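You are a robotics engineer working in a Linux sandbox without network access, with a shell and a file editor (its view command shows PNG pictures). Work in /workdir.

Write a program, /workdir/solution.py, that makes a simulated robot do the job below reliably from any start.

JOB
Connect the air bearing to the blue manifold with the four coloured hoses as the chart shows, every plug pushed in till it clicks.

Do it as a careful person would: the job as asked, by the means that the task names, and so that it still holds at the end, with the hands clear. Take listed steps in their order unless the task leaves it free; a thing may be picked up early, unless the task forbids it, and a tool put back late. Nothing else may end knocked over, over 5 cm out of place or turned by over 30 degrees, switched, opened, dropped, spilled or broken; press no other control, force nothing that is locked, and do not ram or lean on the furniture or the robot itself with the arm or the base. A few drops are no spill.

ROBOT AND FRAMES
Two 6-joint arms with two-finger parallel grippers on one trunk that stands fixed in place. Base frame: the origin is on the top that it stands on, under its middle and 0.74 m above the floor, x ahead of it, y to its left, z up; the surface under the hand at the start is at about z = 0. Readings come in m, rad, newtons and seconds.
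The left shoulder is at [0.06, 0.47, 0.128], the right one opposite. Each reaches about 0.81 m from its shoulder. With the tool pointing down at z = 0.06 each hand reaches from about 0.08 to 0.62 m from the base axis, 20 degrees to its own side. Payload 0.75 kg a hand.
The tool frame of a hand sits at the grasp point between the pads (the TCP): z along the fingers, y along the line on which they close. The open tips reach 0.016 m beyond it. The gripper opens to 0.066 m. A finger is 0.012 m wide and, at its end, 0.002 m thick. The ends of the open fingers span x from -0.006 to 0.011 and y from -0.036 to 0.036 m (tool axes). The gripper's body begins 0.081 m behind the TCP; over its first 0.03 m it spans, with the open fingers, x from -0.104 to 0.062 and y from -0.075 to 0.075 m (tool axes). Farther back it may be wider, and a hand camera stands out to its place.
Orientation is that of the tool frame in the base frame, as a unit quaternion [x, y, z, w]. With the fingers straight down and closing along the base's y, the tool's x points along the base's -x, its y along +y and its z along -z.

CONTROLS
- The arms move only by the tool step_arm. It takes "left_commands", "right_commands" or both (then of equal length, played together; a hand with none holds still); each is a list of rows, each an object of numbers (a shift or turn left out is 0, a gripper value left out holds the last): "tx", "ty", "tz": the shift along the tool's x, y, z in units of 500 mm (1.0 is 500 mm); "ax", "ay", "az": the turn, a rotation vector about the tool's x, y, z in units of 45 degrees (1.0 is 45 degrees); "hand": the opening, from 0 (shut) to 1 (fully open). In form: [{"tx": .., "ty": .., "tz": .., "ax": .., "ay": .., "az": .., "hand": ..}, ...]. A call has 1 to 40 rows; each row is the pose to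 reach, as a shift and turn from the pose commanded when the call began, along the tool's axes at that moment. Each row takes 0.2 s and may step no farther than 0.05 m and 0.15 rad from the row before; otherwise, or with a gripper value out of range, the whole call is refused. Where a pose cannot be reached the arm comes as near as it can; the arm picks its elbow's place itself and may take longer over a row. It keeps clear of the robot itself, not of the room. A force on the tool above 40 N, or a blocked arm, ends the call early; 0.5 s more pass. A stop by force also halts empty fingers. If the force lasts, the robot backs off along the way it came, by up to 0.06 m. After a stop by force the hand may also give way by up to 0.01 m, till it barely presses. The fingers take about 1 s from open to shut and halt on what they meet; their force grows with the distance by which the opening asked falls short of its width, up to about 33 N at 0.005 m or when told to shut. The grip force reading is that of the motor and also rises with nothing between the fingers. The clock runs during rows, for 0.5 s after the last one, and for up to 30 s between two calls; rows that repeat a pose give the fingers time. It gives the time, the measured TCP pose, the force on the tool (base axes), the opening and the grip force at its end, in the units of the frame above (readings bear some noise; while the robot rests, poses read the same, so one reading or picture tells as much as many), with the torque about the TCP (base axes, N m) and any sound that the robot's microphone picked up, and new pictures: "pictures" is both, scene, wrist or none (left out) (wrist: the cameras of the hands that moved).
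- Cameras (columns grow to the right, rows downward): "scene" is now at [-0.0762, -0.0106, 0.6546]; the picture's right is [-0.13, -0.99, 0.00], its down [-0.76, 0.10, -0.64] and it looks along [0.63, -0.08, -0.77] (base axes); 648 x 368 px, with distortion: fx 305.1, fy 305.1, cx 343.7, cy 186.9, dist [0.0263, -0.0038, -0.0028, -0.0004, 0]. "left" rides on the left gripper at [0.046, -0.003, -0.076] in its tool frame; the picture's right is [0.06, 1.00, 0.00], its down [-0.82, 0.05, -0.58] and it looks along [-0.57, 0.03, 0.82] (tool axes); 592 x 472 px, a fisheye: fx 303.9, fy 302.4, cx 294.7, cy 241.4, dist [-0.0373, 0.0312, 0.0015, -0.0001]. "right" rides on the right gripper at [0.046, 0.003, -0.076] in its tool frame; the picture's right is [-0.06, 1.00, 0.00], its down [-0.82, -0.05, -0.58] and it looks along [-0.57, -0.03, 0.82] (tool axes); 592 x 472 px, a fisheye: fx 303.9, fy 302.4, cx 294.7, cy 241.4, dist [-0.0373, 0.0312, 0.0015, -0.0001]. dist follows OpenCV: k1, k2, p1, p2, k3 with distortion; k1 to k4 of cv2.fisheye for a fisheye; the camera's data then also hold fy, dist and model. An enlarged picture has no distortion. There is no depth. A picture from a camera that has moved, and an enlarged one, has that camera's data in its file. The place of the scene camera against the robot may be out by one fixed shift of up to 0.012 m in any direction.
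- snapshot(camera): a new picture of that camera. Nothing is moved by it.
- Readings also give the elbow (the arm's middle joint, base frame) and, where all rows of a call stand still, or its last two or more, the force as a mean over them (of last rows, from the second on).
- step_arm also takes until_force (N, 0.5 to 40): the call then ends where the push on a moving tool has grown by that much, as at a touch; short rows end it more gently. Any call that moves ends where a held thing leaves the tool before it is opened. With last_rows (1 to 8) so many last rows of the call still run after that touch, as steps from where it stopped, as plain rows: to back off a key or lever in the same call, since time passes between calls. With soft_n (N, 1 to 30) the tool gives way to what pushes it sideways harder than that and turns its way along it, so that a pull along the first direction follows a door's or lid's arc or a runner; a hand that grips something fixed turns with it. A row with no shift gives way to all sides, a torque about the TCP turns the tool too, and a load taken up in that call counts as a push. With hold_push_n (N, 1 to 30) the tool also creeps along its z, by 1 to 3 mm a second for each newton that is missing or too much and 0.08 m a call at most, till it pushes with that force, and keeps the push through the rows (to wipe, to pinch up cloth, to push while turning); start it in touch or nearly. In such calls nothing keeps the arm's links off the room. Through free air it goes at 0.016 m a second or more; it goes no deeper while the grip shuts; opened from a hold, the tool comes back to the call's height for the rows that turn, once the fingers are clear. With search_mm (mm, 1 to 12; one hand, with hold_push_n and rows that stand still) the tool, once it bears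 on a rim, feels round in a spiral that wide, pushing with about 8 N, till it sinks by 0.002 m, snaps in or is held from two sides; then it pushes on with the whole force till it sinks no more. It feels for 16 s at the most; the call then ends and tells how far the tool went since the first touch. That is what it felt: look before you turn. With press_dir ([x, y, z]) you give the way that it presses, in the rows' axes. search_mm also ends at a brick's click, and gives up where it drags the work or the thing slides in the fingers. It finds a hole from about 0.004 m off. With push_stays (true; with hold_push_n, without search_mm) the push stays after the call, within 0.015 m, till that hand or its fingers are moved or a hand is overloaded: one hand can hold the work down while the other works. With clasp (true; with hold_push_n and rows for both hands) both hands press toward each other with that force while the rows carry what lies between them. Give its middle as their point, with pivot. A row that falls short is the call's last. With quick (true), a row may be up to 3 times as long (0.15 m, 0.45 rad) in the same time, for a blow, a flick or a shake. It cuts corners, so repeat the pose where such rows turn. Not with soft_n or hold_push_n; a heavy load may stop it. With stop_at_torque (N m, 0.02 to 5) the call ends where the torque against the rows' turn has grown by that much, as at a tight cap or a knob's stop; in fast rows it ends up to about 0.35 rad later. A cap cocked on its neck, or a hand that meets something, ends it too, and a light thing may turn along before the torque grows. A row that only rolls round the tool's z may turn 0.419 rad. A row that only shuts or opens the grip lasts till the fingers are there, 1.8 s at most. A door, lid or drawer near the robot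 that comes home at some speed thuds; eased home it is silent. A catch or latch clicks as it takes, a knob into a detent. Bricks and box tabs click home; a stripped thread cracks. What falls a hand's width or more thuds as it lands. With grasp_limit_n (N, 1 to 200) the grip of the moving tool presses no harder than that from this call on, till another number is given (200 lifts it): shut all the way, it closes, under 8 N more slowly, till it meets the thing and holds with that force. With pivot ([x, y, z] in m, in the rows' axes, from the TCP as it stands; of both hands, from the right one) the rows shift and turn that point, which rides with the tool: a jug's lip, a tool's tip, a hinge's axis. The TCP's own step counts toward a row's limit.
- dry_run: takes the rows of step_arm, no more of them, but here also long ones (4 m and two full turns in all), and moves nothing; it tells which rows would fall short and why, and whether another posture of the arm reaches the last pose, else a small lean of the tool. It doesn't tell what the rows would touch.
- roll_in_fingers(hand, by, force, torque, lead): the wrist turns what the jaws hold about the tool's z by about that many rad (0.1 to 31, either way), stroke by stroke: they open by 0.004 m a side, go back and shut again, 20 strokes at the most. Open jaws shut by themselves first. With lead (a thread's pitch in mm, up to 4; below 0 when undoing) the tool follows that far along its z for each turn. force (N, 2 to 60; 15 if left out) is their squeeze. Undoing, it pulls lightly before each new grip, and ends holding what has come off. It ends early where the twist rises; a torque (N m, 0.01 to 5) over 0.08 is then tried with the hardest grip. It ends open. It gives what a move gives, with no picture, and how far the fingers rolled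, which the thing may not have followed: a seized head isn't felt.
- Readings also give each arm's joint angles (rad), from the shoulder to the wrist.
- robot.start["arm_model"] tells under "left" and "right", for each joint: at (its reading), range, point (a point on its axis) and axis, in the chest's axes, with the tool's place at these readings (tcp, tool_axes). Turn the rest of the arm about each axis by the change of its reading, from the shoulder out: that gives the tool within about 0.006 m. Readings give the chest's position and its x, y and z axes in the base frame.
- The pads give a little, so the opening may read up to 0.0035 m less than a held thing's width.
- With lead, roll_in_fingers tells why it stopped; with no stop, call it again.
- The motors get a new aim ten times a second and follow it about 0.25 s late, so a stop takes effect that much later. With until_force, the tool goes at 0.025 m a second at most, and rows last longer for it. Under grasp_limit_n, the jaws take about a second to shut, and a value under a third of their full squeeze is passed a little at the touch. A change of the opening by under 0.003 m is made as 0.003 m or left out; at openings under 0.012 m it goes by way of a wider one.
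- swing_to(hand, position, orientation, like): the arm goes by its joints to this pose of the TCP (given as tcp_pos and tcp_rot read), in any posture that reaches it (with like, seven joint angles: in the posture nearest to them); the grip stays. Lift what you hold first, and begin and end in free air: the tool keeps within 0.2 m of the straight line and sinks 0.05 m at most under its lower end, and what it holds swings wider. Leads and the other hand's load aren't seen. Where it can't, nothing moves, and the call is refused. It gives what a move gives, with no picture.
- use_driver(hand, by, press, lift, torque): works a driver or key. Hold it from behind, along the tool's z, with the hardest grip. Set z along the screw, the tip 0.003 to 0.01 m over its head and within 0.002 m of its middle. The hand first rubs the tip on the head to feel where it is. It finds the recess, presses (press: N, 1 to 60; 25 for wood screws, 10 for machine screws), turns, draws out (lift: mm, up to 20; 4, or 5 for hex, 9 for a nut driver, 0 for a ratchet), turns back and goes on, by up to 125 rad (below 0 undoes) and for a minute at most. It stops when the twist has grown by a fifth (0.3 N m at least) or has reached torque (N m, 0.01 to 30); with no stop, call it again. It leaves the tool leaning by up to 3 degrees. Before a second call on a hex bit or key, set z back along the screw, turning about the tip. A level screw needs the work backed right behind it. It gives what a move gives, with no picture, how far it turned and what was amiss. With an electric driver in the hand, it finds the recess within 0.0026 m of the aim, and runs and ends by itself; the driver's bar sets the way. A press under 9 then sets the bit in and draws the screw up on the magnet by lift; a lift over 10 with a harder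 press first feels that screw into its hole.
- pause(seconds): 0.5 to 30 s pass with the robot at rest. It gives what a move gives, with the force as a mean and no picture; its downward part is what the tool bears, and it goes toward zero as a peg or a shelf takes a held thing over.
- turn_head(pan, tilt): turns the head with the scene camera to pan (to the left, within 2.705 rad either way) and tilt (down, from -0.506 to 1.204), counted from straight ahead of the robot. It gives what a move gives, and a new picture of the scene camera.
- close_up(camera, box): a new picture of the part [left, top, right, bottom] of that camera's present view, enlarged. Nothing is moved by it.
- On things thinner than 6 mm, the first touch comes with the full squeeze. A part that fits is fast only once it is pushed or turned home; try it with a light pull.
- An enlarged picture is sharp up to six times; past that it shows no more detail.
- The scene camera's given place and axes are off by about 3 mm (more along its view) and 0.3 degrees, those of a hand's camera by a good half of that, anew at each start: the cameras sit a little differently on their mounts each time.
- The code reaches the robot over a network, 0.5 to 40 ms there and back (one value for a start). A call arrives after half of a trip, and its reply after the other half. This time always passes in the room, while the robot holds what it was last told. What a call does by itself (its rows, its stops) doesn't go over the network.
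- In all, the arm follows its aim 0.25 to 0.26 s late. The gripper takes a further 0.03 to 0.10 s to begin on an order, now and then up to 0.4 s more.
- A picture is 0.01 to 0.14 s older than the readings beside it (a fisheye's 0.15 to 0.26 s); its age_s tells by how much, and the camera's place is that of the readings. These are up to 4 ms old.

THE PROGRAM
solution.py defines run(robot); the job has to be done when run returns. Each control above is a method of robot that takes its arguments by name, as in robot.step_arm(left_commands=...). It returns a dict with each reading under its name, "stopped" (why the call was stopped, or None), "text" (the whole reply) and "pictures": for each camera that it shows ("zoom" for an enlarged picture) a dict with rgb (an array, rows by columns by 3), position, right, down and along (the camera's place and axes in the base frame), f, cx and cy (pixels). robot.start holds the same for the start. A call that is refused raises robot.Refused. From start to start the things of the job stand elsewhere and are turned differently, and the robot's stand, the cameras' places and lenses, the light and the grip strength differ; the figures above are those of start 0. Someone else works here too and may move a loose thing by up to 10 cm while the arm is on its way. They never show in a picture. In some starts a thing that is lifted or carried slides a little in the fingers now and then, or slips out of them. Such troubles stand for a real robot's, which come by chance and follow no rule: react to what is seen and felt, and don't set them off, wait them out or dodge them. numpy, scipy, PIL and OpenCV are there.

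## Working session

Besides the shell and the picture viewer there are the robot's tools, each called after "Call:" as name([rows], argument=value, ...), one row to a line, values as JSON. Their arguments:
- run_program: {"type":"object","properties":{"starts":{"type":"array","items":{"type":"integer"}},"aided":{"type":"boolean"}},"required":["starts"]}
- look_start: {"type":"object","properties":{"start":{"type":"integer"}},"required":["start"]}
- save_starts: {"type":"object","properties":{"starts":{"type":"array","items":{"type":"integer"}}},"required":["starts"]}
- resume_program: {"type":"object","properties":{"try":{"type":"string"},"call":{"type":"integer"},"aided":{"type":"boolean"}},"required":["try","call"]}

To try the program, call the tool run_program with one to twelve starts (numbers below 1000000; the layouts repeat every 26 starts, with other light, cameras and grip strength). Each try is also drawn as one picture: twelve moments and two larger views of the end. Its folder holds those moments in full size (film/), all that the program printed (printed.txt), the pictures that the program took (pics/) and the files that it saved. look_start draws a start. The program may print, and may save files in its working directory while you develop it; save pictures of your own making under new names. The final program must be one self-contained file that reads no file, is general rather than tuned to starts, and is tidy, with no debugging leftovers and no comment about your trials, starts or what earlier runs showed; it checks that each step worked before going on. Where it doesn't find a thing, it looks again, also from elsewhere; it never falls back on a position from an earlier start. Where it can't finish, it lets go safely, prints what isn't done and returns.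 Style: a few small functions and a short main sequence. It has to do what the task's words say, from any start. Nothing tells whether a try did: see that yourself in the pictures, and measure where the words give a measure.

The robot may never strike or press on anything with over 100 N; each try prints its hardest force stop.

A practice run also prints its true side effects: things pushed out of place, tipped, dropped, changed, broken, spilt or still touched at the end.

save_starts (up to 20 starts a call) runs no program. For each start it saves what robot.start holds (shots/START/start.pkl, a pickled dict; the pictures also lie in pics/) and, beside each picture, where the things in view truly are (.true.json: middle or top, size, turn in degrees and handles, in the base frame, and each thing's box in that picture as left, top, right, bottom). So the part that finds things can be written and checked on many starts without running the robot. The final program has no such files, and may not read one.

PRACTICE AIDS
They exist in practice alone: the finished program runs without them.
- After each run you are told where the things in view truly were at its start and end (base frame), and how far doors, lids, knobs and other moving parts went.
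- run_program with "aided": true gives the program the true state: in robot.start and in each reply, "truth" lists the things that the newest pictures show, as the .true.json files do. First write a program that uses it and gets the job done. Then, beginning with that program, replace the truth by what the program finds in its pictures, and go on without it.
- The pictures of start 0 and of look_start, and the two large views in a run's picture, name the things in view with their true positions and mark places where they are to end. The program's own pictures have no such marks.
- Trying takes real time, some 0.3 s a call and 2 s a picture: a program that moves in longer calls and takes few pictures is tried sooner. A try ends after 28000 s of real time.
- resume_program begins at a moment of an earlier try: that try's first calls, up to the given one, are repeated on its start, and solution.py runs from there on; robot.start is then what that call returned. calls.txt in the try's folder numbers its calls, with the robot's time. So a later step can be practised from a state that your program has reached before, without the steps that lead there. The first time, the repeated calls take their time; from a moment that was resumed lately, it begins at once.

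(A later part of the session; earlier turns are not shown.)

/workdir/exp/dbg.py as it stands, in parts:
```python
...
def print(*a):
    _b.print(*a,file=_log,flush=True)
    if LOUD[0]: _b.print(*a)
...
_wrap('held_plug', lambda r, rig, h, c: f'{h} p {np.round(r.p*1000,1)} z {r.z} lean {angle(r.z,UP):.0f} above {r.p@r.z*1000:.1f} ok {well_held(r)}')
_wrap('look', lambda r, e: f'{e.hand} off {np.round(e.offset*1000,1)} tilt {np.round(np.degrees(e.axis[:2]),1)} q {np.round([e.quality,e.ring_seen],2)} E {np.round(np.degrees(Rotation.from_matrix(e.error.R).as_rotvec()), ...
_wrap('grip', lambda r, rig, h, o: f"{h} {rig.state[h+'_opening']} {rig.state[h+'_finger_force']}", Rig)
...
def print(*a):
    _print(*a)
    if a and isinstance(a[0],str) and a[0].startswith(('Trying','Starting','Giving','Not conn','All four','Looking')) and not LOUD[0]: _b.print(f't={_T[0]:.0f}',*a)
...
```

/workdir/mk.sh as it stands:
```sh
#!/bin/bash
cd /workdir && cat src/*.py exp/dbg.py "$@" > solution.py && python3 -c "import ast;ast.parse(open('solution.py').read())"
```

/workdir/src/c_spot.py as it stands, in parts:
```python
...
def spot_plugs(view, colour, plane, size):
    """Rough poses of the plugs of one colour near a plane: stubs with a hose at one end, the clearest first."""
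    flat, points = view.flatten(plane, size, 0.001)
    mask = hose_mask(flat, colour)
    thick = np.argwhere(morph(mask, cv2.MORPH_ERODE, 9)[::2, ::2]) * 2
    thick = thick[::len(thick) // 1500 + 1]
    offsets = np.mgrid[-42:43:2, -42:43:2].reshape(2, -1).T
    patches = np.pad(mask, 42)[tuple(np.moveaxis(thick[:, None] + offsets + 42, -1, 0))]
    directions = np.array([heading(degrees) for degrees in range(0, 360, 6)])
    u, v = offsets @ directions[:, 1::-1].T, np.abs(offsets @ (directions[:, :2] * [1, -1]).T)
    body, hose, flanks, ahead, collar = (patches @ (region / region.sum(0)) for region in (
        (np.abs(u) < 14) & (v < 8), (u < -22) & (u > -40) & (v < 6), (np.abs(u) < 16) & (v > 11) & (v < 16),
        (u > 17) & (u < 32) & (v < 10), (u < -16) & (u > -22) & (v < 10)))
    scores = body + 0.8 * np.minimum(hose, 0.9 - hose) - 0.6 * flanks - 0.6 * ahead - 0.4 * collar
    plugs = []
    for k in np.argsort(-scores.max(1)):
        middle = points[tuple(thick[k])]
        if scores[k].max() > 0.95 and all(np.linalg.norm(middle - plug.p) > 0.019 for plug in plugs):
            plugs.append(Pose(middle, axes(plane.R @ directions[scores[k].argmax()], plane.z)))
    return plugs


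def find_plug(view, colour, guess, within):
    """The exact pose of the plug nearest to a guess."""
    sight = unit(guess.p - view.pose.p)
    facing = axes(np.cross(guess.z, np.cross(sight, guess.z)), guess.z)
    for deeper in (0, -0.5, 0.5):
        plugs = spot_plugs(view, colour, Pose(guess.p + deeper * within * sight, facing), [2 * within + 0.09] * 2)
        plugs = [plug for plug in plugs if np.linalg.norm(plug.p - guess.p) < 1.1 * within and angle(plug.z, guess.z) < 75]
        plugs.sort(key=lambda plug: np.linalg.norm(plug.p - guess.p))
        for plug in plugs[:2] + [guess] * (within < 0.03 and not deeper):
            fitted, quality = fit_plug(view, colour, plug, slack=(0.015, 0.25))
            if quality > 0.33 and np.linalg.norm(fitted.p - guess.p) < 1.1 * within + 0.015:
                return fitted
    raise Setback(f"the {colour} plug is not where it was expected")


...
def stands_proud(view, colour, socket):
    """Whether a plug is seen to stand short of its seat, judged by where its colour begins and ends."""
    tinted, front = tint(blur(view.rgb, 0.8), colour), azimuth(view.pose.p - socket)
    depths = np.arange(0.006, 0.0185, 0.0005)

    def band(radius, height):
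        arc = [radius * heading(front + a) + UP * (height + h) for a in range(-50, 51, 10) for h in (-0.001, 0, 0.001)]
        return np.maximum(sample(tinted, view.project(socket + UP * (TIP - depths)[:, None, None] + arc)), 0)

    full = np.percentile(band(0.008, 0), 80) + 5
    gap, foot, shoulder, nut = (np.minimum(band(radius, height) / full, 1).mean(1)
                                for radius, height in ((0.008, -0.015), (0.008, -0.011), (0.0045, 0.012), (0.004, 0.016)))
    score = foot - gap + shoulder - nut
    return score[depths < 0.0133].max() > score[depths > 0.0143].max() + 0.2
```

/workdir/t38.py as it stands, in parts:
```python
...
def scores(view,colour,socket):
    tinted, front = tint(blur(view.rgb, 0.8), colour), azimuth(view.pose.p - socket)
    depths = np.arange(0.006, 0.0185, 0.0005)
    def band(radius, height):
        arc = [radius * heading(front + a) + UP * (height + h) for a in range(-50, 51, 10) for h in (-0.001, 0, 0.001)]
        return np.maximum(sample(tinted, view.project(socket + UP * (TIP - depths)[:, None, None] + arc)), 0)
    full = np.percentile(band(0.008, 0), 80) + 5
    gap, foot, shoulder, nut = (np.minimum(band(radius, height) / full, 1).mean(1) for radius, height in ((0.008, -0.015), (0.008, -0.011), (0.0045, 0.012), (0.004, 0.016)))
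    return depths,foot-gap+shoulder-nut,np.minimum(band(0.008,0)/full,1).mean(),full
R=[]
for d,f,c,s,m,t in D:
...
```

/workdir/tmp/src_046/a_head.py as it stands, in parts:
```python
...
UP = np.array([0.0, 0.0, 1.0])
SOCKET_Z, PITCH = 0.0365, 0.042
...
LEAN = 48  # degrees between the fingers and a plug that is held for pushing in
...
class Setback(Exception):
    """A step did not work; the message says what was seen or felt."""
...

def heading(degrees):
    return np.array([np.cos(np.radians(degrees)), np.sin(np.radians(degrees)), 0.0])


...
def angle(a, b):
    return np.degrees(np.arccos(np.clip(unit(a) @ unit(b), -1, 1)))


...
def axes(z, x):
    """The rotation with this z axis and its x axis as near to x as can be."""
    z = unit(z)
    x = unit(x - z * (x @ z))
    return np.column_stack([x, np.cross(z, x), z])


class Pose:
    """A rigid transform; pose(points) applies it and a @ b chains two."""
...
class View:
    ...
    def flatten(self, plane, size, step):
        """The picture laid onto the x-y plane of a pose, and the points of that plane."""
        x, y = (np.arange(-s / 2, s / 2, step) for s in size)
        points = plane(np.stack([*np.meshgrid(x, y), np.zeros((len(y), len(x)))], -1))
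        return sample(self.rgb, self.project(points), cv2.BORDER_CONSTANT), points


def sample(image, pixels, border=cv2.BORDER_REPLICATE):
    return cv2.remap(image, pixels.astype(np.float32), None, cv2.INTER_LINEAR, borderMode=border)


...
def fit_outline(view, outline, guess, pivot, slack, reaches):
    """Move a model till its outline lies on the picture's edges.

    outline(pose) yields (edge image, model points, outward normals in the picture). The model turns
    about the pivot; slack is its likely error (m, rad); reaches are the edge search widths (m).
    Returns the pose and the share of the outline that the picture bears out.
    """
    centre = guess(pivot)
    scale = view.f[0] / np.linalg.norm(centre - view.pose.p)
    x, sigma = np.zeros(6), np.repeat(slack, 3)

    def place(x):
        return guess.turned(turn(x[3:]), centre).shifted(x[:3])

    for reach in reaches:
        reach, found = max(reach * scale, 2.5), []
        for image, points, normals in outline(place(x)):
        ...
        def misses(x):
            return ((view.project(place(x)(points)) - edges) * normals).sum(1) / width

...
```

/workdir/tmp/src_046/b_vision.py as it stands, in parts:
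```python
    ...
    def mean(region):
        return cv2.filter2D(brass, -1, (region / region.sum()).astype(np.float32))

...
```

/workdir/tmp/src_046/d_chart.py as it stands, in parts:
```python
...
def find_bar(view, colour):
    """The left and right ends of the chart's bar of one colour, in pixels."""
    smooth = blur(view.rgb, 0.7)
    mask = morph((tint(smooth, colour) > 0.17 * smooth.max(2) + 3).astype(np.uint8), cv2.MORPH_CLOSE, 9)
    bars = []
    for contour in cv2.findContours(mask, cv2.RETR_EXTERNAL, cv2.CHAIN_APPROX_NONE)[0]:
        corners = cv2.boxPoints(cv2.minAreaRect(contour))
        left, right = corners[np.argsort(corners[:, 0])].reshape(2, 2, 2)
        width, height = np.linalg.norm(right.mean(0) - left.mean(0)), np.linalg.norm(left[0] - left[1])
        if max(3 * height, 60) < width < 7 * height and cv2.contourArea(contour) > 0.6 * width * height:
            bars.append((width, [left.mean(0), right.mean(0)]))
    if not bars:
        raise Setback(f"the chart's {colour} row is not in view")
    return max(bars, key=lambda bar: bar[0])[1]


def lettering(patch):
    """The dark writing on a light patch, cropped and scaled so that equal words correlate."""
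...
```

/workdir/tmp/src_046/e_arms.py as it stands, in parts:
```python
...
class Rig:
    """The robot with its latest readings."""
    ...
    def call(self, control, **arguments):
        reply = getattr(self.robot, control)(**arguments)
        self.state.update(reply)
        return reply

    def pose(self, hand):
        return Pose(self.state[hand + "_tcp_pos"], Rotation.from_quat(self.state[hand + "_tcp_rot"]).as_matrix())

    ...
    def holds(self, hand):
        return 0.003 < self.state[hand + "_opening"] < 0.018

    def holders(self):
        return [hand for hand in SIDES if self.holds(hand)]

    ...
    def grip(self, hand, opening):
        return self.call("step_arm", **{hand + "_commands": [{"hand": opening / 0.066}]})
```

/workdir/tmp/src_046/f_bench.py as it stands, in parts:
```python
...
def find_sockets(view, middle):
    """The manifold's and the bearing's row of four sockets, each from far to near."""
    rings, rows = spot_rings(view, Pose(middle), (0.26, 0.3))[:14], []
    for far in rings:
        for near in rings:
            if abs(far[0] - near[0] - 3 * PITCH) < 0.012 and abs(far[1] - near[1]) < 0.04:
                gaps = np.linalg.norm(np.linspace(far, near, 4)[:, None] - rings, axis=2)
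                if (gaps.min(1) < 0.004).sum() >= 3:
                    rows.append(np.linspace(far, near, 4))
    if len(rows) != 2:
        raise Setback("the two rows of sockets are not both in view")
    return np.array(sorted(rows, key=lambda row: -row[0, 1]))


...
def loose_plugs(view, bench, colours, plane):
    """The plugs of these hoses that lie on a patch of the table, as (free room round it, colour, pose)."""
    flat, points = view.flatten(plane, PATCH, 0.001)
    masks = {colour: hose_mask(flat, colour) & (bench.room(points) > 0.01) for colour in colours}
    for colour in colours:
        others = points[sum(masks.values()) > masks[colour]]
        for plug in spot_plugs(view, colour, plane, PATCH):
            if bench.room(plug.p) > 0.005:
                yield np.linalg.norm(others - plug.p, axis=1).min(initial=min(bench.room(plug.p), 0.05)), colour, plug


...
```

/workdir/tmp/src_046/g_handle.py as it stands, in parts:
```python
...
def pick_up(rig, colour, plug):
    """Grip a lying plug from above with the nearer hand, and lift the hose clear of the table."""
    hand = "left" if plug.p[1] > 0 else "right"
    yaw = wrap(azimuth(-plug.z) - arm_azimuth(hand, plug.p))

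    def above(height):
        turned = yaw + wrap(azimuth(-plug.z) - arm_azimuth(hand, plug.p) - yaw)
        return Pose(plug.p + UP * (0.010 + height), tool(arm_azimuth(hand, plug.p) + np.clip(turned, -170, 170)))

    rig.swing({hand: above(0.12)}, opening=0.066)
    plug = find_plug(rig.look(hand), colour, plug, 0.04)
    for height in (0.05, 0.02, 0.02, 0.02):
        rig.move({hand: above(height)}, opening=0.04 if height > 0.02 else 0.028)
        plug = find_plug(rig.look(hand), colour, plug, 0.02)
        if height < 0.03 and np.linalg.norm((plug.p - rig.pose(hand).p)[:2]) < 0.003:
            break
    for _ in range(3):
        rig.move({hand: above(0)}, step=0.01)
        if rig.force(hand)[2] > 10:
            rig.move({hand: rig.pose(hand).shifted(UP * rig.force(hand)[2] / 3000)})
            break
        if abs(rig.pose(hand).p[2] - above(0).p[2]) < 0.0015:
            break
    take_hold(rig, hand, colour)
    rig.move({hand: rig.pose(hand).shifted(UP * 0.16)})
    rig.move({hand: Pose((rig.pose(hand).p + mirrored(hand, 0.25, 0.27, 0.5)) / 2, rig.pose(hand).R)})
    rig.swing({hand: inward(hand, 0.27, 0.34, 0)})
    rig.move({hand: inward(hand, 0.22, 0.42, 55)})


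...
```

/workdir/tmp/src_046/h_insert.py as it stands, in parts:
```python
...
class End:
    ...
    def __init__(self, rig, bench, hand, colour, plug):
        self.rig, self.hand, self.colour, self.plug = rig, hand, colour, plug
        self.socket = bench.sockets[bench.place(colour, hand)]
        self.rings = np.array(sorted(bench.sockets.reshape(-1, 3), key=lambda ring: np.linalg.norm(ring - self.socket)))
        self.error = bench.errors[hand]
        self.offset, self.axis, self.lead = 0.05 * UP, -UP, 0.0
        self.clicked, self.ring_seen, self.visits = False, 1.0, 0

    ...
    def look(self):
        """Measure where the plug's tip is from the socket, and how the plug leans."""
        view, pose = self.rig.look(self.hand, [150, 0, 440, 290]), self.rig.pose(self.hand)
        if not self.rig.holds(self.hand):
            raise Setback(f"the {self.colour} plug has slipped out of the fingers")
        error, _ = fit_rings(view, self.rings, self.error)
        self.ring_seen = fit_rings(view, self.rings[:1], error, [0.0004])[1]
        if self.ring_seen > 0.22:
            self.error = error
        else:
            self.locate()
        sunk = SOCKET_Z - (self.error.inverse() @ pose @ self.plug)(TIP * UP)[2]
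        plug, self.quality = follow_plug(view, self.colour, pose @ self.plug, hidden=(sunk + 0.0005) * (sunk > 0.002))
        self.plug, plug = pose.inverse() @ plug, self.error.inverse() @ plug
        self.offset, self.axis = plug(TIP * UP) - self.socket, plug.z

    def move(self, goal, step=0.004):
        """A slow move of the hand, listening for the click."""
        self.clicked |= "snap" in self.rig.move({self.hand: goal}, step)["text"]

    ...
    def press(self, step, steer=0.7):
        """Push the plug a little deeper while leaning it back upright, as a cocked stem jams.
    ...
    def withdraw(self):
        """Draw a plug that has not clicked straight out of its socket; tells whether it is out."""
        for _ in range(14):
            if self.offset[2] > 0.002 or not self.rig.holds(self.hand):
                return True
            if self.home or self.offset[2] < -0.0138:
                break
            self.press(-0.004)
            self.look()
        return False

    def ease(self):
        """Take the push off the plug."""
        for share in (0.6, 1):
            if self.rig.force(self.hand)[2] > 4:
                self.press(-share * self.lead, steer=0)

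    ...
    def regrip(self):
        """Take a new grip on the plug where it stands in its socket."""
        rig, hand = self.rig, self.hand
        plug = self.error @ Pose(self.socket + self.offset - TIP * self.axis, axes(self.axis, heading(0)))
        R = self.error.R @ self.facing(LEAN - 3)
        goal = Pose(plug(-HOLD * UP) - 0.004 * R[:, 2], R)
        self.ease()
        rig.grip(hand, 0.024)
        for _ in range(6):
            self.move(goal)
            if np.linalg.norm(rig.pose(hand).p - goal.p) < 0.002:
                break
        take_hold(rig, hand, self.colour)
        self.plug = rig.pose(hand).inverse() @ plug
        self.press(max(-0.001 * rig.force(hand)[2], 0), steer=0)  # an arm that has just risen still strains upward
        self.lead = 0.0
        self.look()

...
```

```bash
cd /workdir && python3 - <<'E'
def sub(p,a,b):
    s=open(p).read(); assert s.count(a)==1,(p,a,s.count(a)); open(p,'w').write(s.replace(a,b))
sub('src/g_handle.py',"""    for _ in range(3):
        rig.move({hand: above(0)}, step=0.01)
""","""    for height in (0.008, 0, 0, 0):
        rig.move({hand: above(height)}, step=0.01)
""")
sub('src/h_insert.py',"plug, self.quality = follow_plug","plug, _ = follow_plug")
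sub('src/h_insert.py',"""        for _ in range(14):
            self.look()
            force = self.rig.force(self.hand)[2]
            if self.home or not self.standing or force > 33 or self.plug.p @ self.plug.z < 0.005:
                break
            self.press(0.004 if force < 27 else 0)
        self.ease()
        self.look()
""","""        for _ in range(14):
            self.look()
            force = self.rig.force(self.hand)[2]
            if self.home or not self.standing or force > 33 or self.plug.p @ self.plug.z < 0.005:
                break
            self.press(0.004 if force < 27 else 0)
        self.ease()
        self.look()
""")
sub('src/h_insert.py','''        """Measure where the plug's tip is from the socket, and how the plug leans."""
''','''        """Measure where the plug's tip is from the socket, and how the plug leans."""
''')
sub('exp/dbg.py',"[e.quality,e.ring_seen]","[e.ring_seen]")
E
python3 - <<'E'
import glob,re
# what the looks after a snap show
import numpy as np
d=[]
for f in glob.glob('/workdir/runs/04[67]_start*/log.txt'):
    L=open(f).read().split('\n')
    n=0
    for i,l in enumerate(L):
        if 'heard: snap' in l:
            n+=1
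            for k in L[i+1:i+8]:
                m=re.match(r'\s+look (\w+) off \[(.*?)\]',k)
                if m: d.append(float(m[2].split()[2])); break
    print(f[14:-8],n,end='; ')
print(len(d),np.percentile(d,[0,1,10,50,90,99,100]))
E
grep -h "heard" /workdir/runs/04[67]_start*/log.txt | sort | uniq -c
```

```text
046_start2005 8; 047_start4 8; 046_start2003 8; 046_start2004 8; 047_start9 8; 047_start7 8; 047_start1 8; 047_start11 8; 047_start3 8; 046_start2023 8; 046_start2000 8; 047_start13 8; 046_start2014 8; 046_start2007 8; 047_start10 8; 046_start2011 8; 047_start2 8; 047_start6 8; 047_start5 8; 046_start2002 8; 046_start2020 8; 046_start2010 8; 046_start2019 8; 047_start14 8; 188 [-19.6   -17.113 -16.5   -16.    -15.5   -12.696 -11.3  ]
    192    >> step_arm ['heard: snap']
      3    >> step_arm ['heard: thud']
      4    >> step_arm ['heard: thud, thud']
      1    >> step_arm ['heard: thud, thud, thud, thud']
```

```bash
cd /workdir && python3 - <<'E'
def sub(p,a,b):
    s=open(p).read(); assert s.count(a)==1,(p,a,s.count(a)); open(p,'w').write(s.replace(a,b))
sub('src/h_insert.py',"""            self.press(0.004 if force < 27 else 0)
        self.ease()
        self.look()
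""","""            self.press(0.004 if force < 27 else 0)
            if self.clicked:
                break
        self.ease()
        if not self.clicked:
            self.look()
""")
E
awk 'length>120{print FILENAME":"FNR": "length": "$0}' src/*.py; python3 -m pyflakes --version 2>/dev/null; cat src/*.py > tmp/chk.py; python3 - <<'E'
import ast
t=ast.parse(open('/workdir/tmp/chk.py').read())
fs=[(n.end_lineno-n.lineno+1,n.name) for n in ast.walk(t) if isinstance(n,ast.FunctionDef)]
print(len(fs),sorted(fs)[::-1][:15])
import re
s=open('/workdir/tmp/chk.py').read()
for _,n in fs:
    if len(re.findall(r'\b'+n+r'\b',s))<2: print('unused',n)
E
```

```text
src/a_head.py:208: 123:             x = least_squares(lambda x: np.r_[misses(x) * weight, x / sigma], x, method="lm", x_scale=sigma, max_nfev=15).x
src/c_spot.py:44: 123:         plugs = [plug for plug in plugs if np.linalg.norm(plug.p - guess.p) < 1.1 * within and angle(plug.z, guess.z) < 75]
src/c_spot.py:74: 122:                                 for radius, height in ((0.008, -0.015), (0.008, -0.011), (0.0045, 0.012), (0.004, 0.016)))
src/d_chart.py:42: 126:         words = [lettering(sample(chart.rgb, bar[end] + u * (bar[1] - bar[0]) + v * (bottom - top)[end] / 3)) for bar in bars]
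src/d_chart.py:43: 132:         labels = [lettering(blocks.flatten(Pose(socket + offset * heading(90), axes(-UP, heading(-90))), (width, 0.021), 0.0003)[0])
src/e_arms.py:59: 121:         return self.look("scene", np.r_[np.maximum(pixels.min(0), 0), np.minimum(pixels.max(0), scene.rgb.shape[1::-1])])
src/f_bench.py:40: 140:         eye, scale = self.scene.pose.p * [1, 1, 0] + UP * SOCKET_Z, 3 * PITCH / np.linalg.norm(sockets[:, 0] - sockets[:, 3], axis=1).mean()
src/f_bench.py:61: 138:         return np.min([np.linalg.norm(np.maximum(np.abs(points[..., :2] - middle) - half, 0), axis=-1) for middle, half in boxes], axis=0)
src/g_handle.py:77: 127:     return LEAN - 9 < angle(plug.z, UP) < LEAN + 3 and 0.006 < plug.p @ plug.z < 0.0145 and np.cross(plug.p, plug.z)[1] < 0.008
src/g_handle.py:81: 122:     """The pose in which the holder lets the hose arch over towards the other hand, and where its free plug then hangs."""
src/g_handle.py:89: 121:     """Let the hose dangle from the other hand, which is rolled by so many degrees, and grip its free plug at a slant."""
114 [(35, 'fit_outline'), (28, 'pick_up'), (26, 'take_hanging'), (24, 'run'), (22, 'enter'), (21, 'match_rings'), (20, 'spot_plugs'), (20, 'hold_both_ends'), (19, 'set_in'), (19, 'move'), (17, 'regrip'), (16, 'spot_rings'), (15, 'read_chart'), (15, 'look'), (15, 'choose_plug')]
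unused run
unused __call__
unused __matmul__
```

```bash
cd /workdir && python3 - <<'E'
def sub(p,a,b):
    s=open(p).read(); assert s.count(a)==1,(p,a,s.count(a)); open(p,'w').write(s.replace(a,b))
sub('src/a_head.py','''            x = least_squares(lambda x: np.r_[misses(x) * weight, x / sigma], x, method="lm", x_scale=sigma, max_nfev=15).x
''','''            x = least_squares(lambda x: np.r_[misses(x) * weight, x / sigma], x,
                              method="lm", x_scale=sigma, max_nfev=15).x
''')
sub('src/c_spot.py','''        plugs = [plug for plug in plugs if np.linalg.norm(plug.p - guess.p) < 1.1 * within and angle(plug.z, guess.z) < 75]
        plugs.sort(key=lambda plug: np.linalg.norm(plug.p - guess.p))
''','''        plugs = [plug for plug in plugs if distance(plug.p, guess.p) < 1.1 * within and angle(plug.z, guess.z) < 75]
        plugs.sort(key=lambda plug: distance(plug.p, guess.p))
''')
sub('src/c_spot.py','np.linalg.norm(fitted.p - guess.p)','distance(fitted.p, guess.p)')
sub('src/c_spot.py','np.linalg.norm(middle - plug.p)','distance(middle, plug.p)')
sub('src/c_spot.py','''    gap, foot, shoulder, nut = (np.minimum(band(radius, height) / full, 1).mean(1)
                                for radius, height in ((0.008, -0.015), (0.008, -0.011), (0.0045, 0.012), (0.004, 0.016)))
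''','''    gap, foot, shoulder, nut = (np.minimum(band(radius, height) / full, 1).mean(1) for radius, height in (
        (0.008, -0.015), (0.008, -0.011), (0.0045, 0.012), (0.004, 0.016)))
''')
sub('src/a_head.py','''def heading(degrees):''','''def distance(a, b):
    return np.linalg.norm(a - b, axis=-1)


def heading(degrees):''')
sub('src/a_head.py','np.linalg.norm(centre - view.pose.p)','distance(centre, view.pose.p)')
sub('src/d_chart.py','np.linalg.norm(right.mean(0) - left.mean(0)), np.linalg.norm(left[0] - left[1])','distance(right.mean(0), left.mean(0)), distance(*left)')
sub('src/d_chart.py','''        words = [lettering(sample(chart.rgb, bar[end] + u * (bar[1] - bar[0]) + v * (bottom - top)[end] / 3)) for bar in bars]
        labels = [lettering(blocks.flatten(Pose(socket + offset * heading(90), axes(-UP, heading(-90))), (width, 0.021), 0.0003)[0])
                  for socket in sockets[end]]
''','''        cells = [bar[end] + u * (bar[1] - bar[0]) + v * (bottom - top)[end] / 3 for bar in bars]
        plates = [Pose(socket + offset * heading(90), axes(-UP, heading(-90))) for socket in sockets[end]]
        words = [lettering(sample(chart.rgb, cell)) for cell in cells]
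        labels = [lettering(blocks.flatten(plate, (width, 0.021), 0.0003)[0]) for plate in plates]
''')
sub('src/e_arms.py','''        return self.look("scene", np.r_[np.maximum(pixels.min(0), 0), np.minimum(pixels.max(0), scene.rgb.shape[1::-1])])
''','''        return self.look("scene", np.clip([pixels.min(0), pixels.max(0)], 0, scene.rgb.shape[1::-1]).ravel())
''')
sub('src/f_bench.py','''        eye, scale = self.scene.pose.p * [1, 1, 0] + UP * SOCKET_Z, 3 * PITCH / np.linalg.norm(sockets[:, 0] - sockets[:, 3], axis=1).mean()
        self.sockets = eye + (sockets - eye) * scale
''','''        foot = self.scene.pose.p * [1, 1, 0] + UP * SOCKET_Z
        self.sockets = foot + (sockets - foot) * 3 * PITCH / distance(sockets[:, 0], sockets[:, 3]).mean()
''')
sub('src/f_bench.py','''        return np.min([np.linalg.norm(np.maximum(np.abs(points[..., :2] - middle) - half, 0), axis=-1) for middle, half in boxes], axis=0)
''','''        beyond = [np.maximum(np.abs(points[..., :2] - middle) - half, 0) for middle, half in boxes]
        return np.linalg.norm(beyond, axis=-1).min(0)
''')
sub('src/f_bench.py','np.linalg.norm(np.linspace(far, near, 4)[:, None] - rings, axis=2)','distance(np.linspace(far, near, 4)[:, None], rings)')
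sub('src/f_bench.py','np.linalg.norm(others - plug.p, axis=1)','distance(others, plug.p)')
sub('src/g_handle.py','''    return LEAN - 9 < angle(plug.z, UP) < LEAN + 3 and 0.006 < plug.p @ plug.z < 0.0145 and np.cross(plug.p, plug.z)[1] < 0.008
''','''    lean, above_middle, at_tips = angle(plug.z, UP), plug.p @ plug.z, np.cross(plug.p, plug.z)[1]
    return LEAN - 9 < lean < LEAN + 3 and 0.006 < above_middle < 0.0145 and at_tips < 0.008
''')
sub('src/g_handle.py','The pose in which the holder lets the hose arch over towards the other hand, and where its free plug then hangs.','The pose in which the holder arches the hose towards the other hand, and where its free plug then hangs.')
sub('src/g_handle.py','Let the hose dangle from the other hand, which is rolled by so many degrees, and grip its free plug at a slant.','Let the hose dangle from the other hand, rolled by so many degrees, and grip its free plug at a slant.')
sub('src/g_handle.py','np.linalg.norm((plug.p - rig.pose(hand).p)[:2]) < 0.003','distance(plug.p[:2], rig.pose(hand).p[:2]) < 0.003')
sub('src/h_insert.py','np.linalg.norm(ring - self.socket)','distance(ring, self.socket)')
sub('src/h_insert.py','np.linalg.norm(rig.pose(hand).p - goal.p)','distance(rig.pose(hand).p, goal.p)')
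E
awk 'length>120{print FILENAME":"FNR": "length": "$0}' src/*.py
cat > exp/e48.py <<'E'

_rng=np.random.default_rng()
_left=[4]
_mv=Rig.move
def _dropping(self, goals, *a, **k):
    r=_mv(self, goals, *a, **k)
    held=[h for h in goals if self.holds(h) and self.pose(h).p[2]>0.095]
    if held and _left[0] and len(self.holders())==1 and _rng.random()<0.13:
        _left[0]-=1
        h=held[0]
        print('Looking: DROP',h,self.pose(h).p)
        self.grip(h,0.04); self.call('pause',seconds=1); self.grip(h,0)
        raise Setback('slip')
    return r
Rig.move=_dropping
E
./mk.sh exp/e48.py
```

```text
(no output)
```

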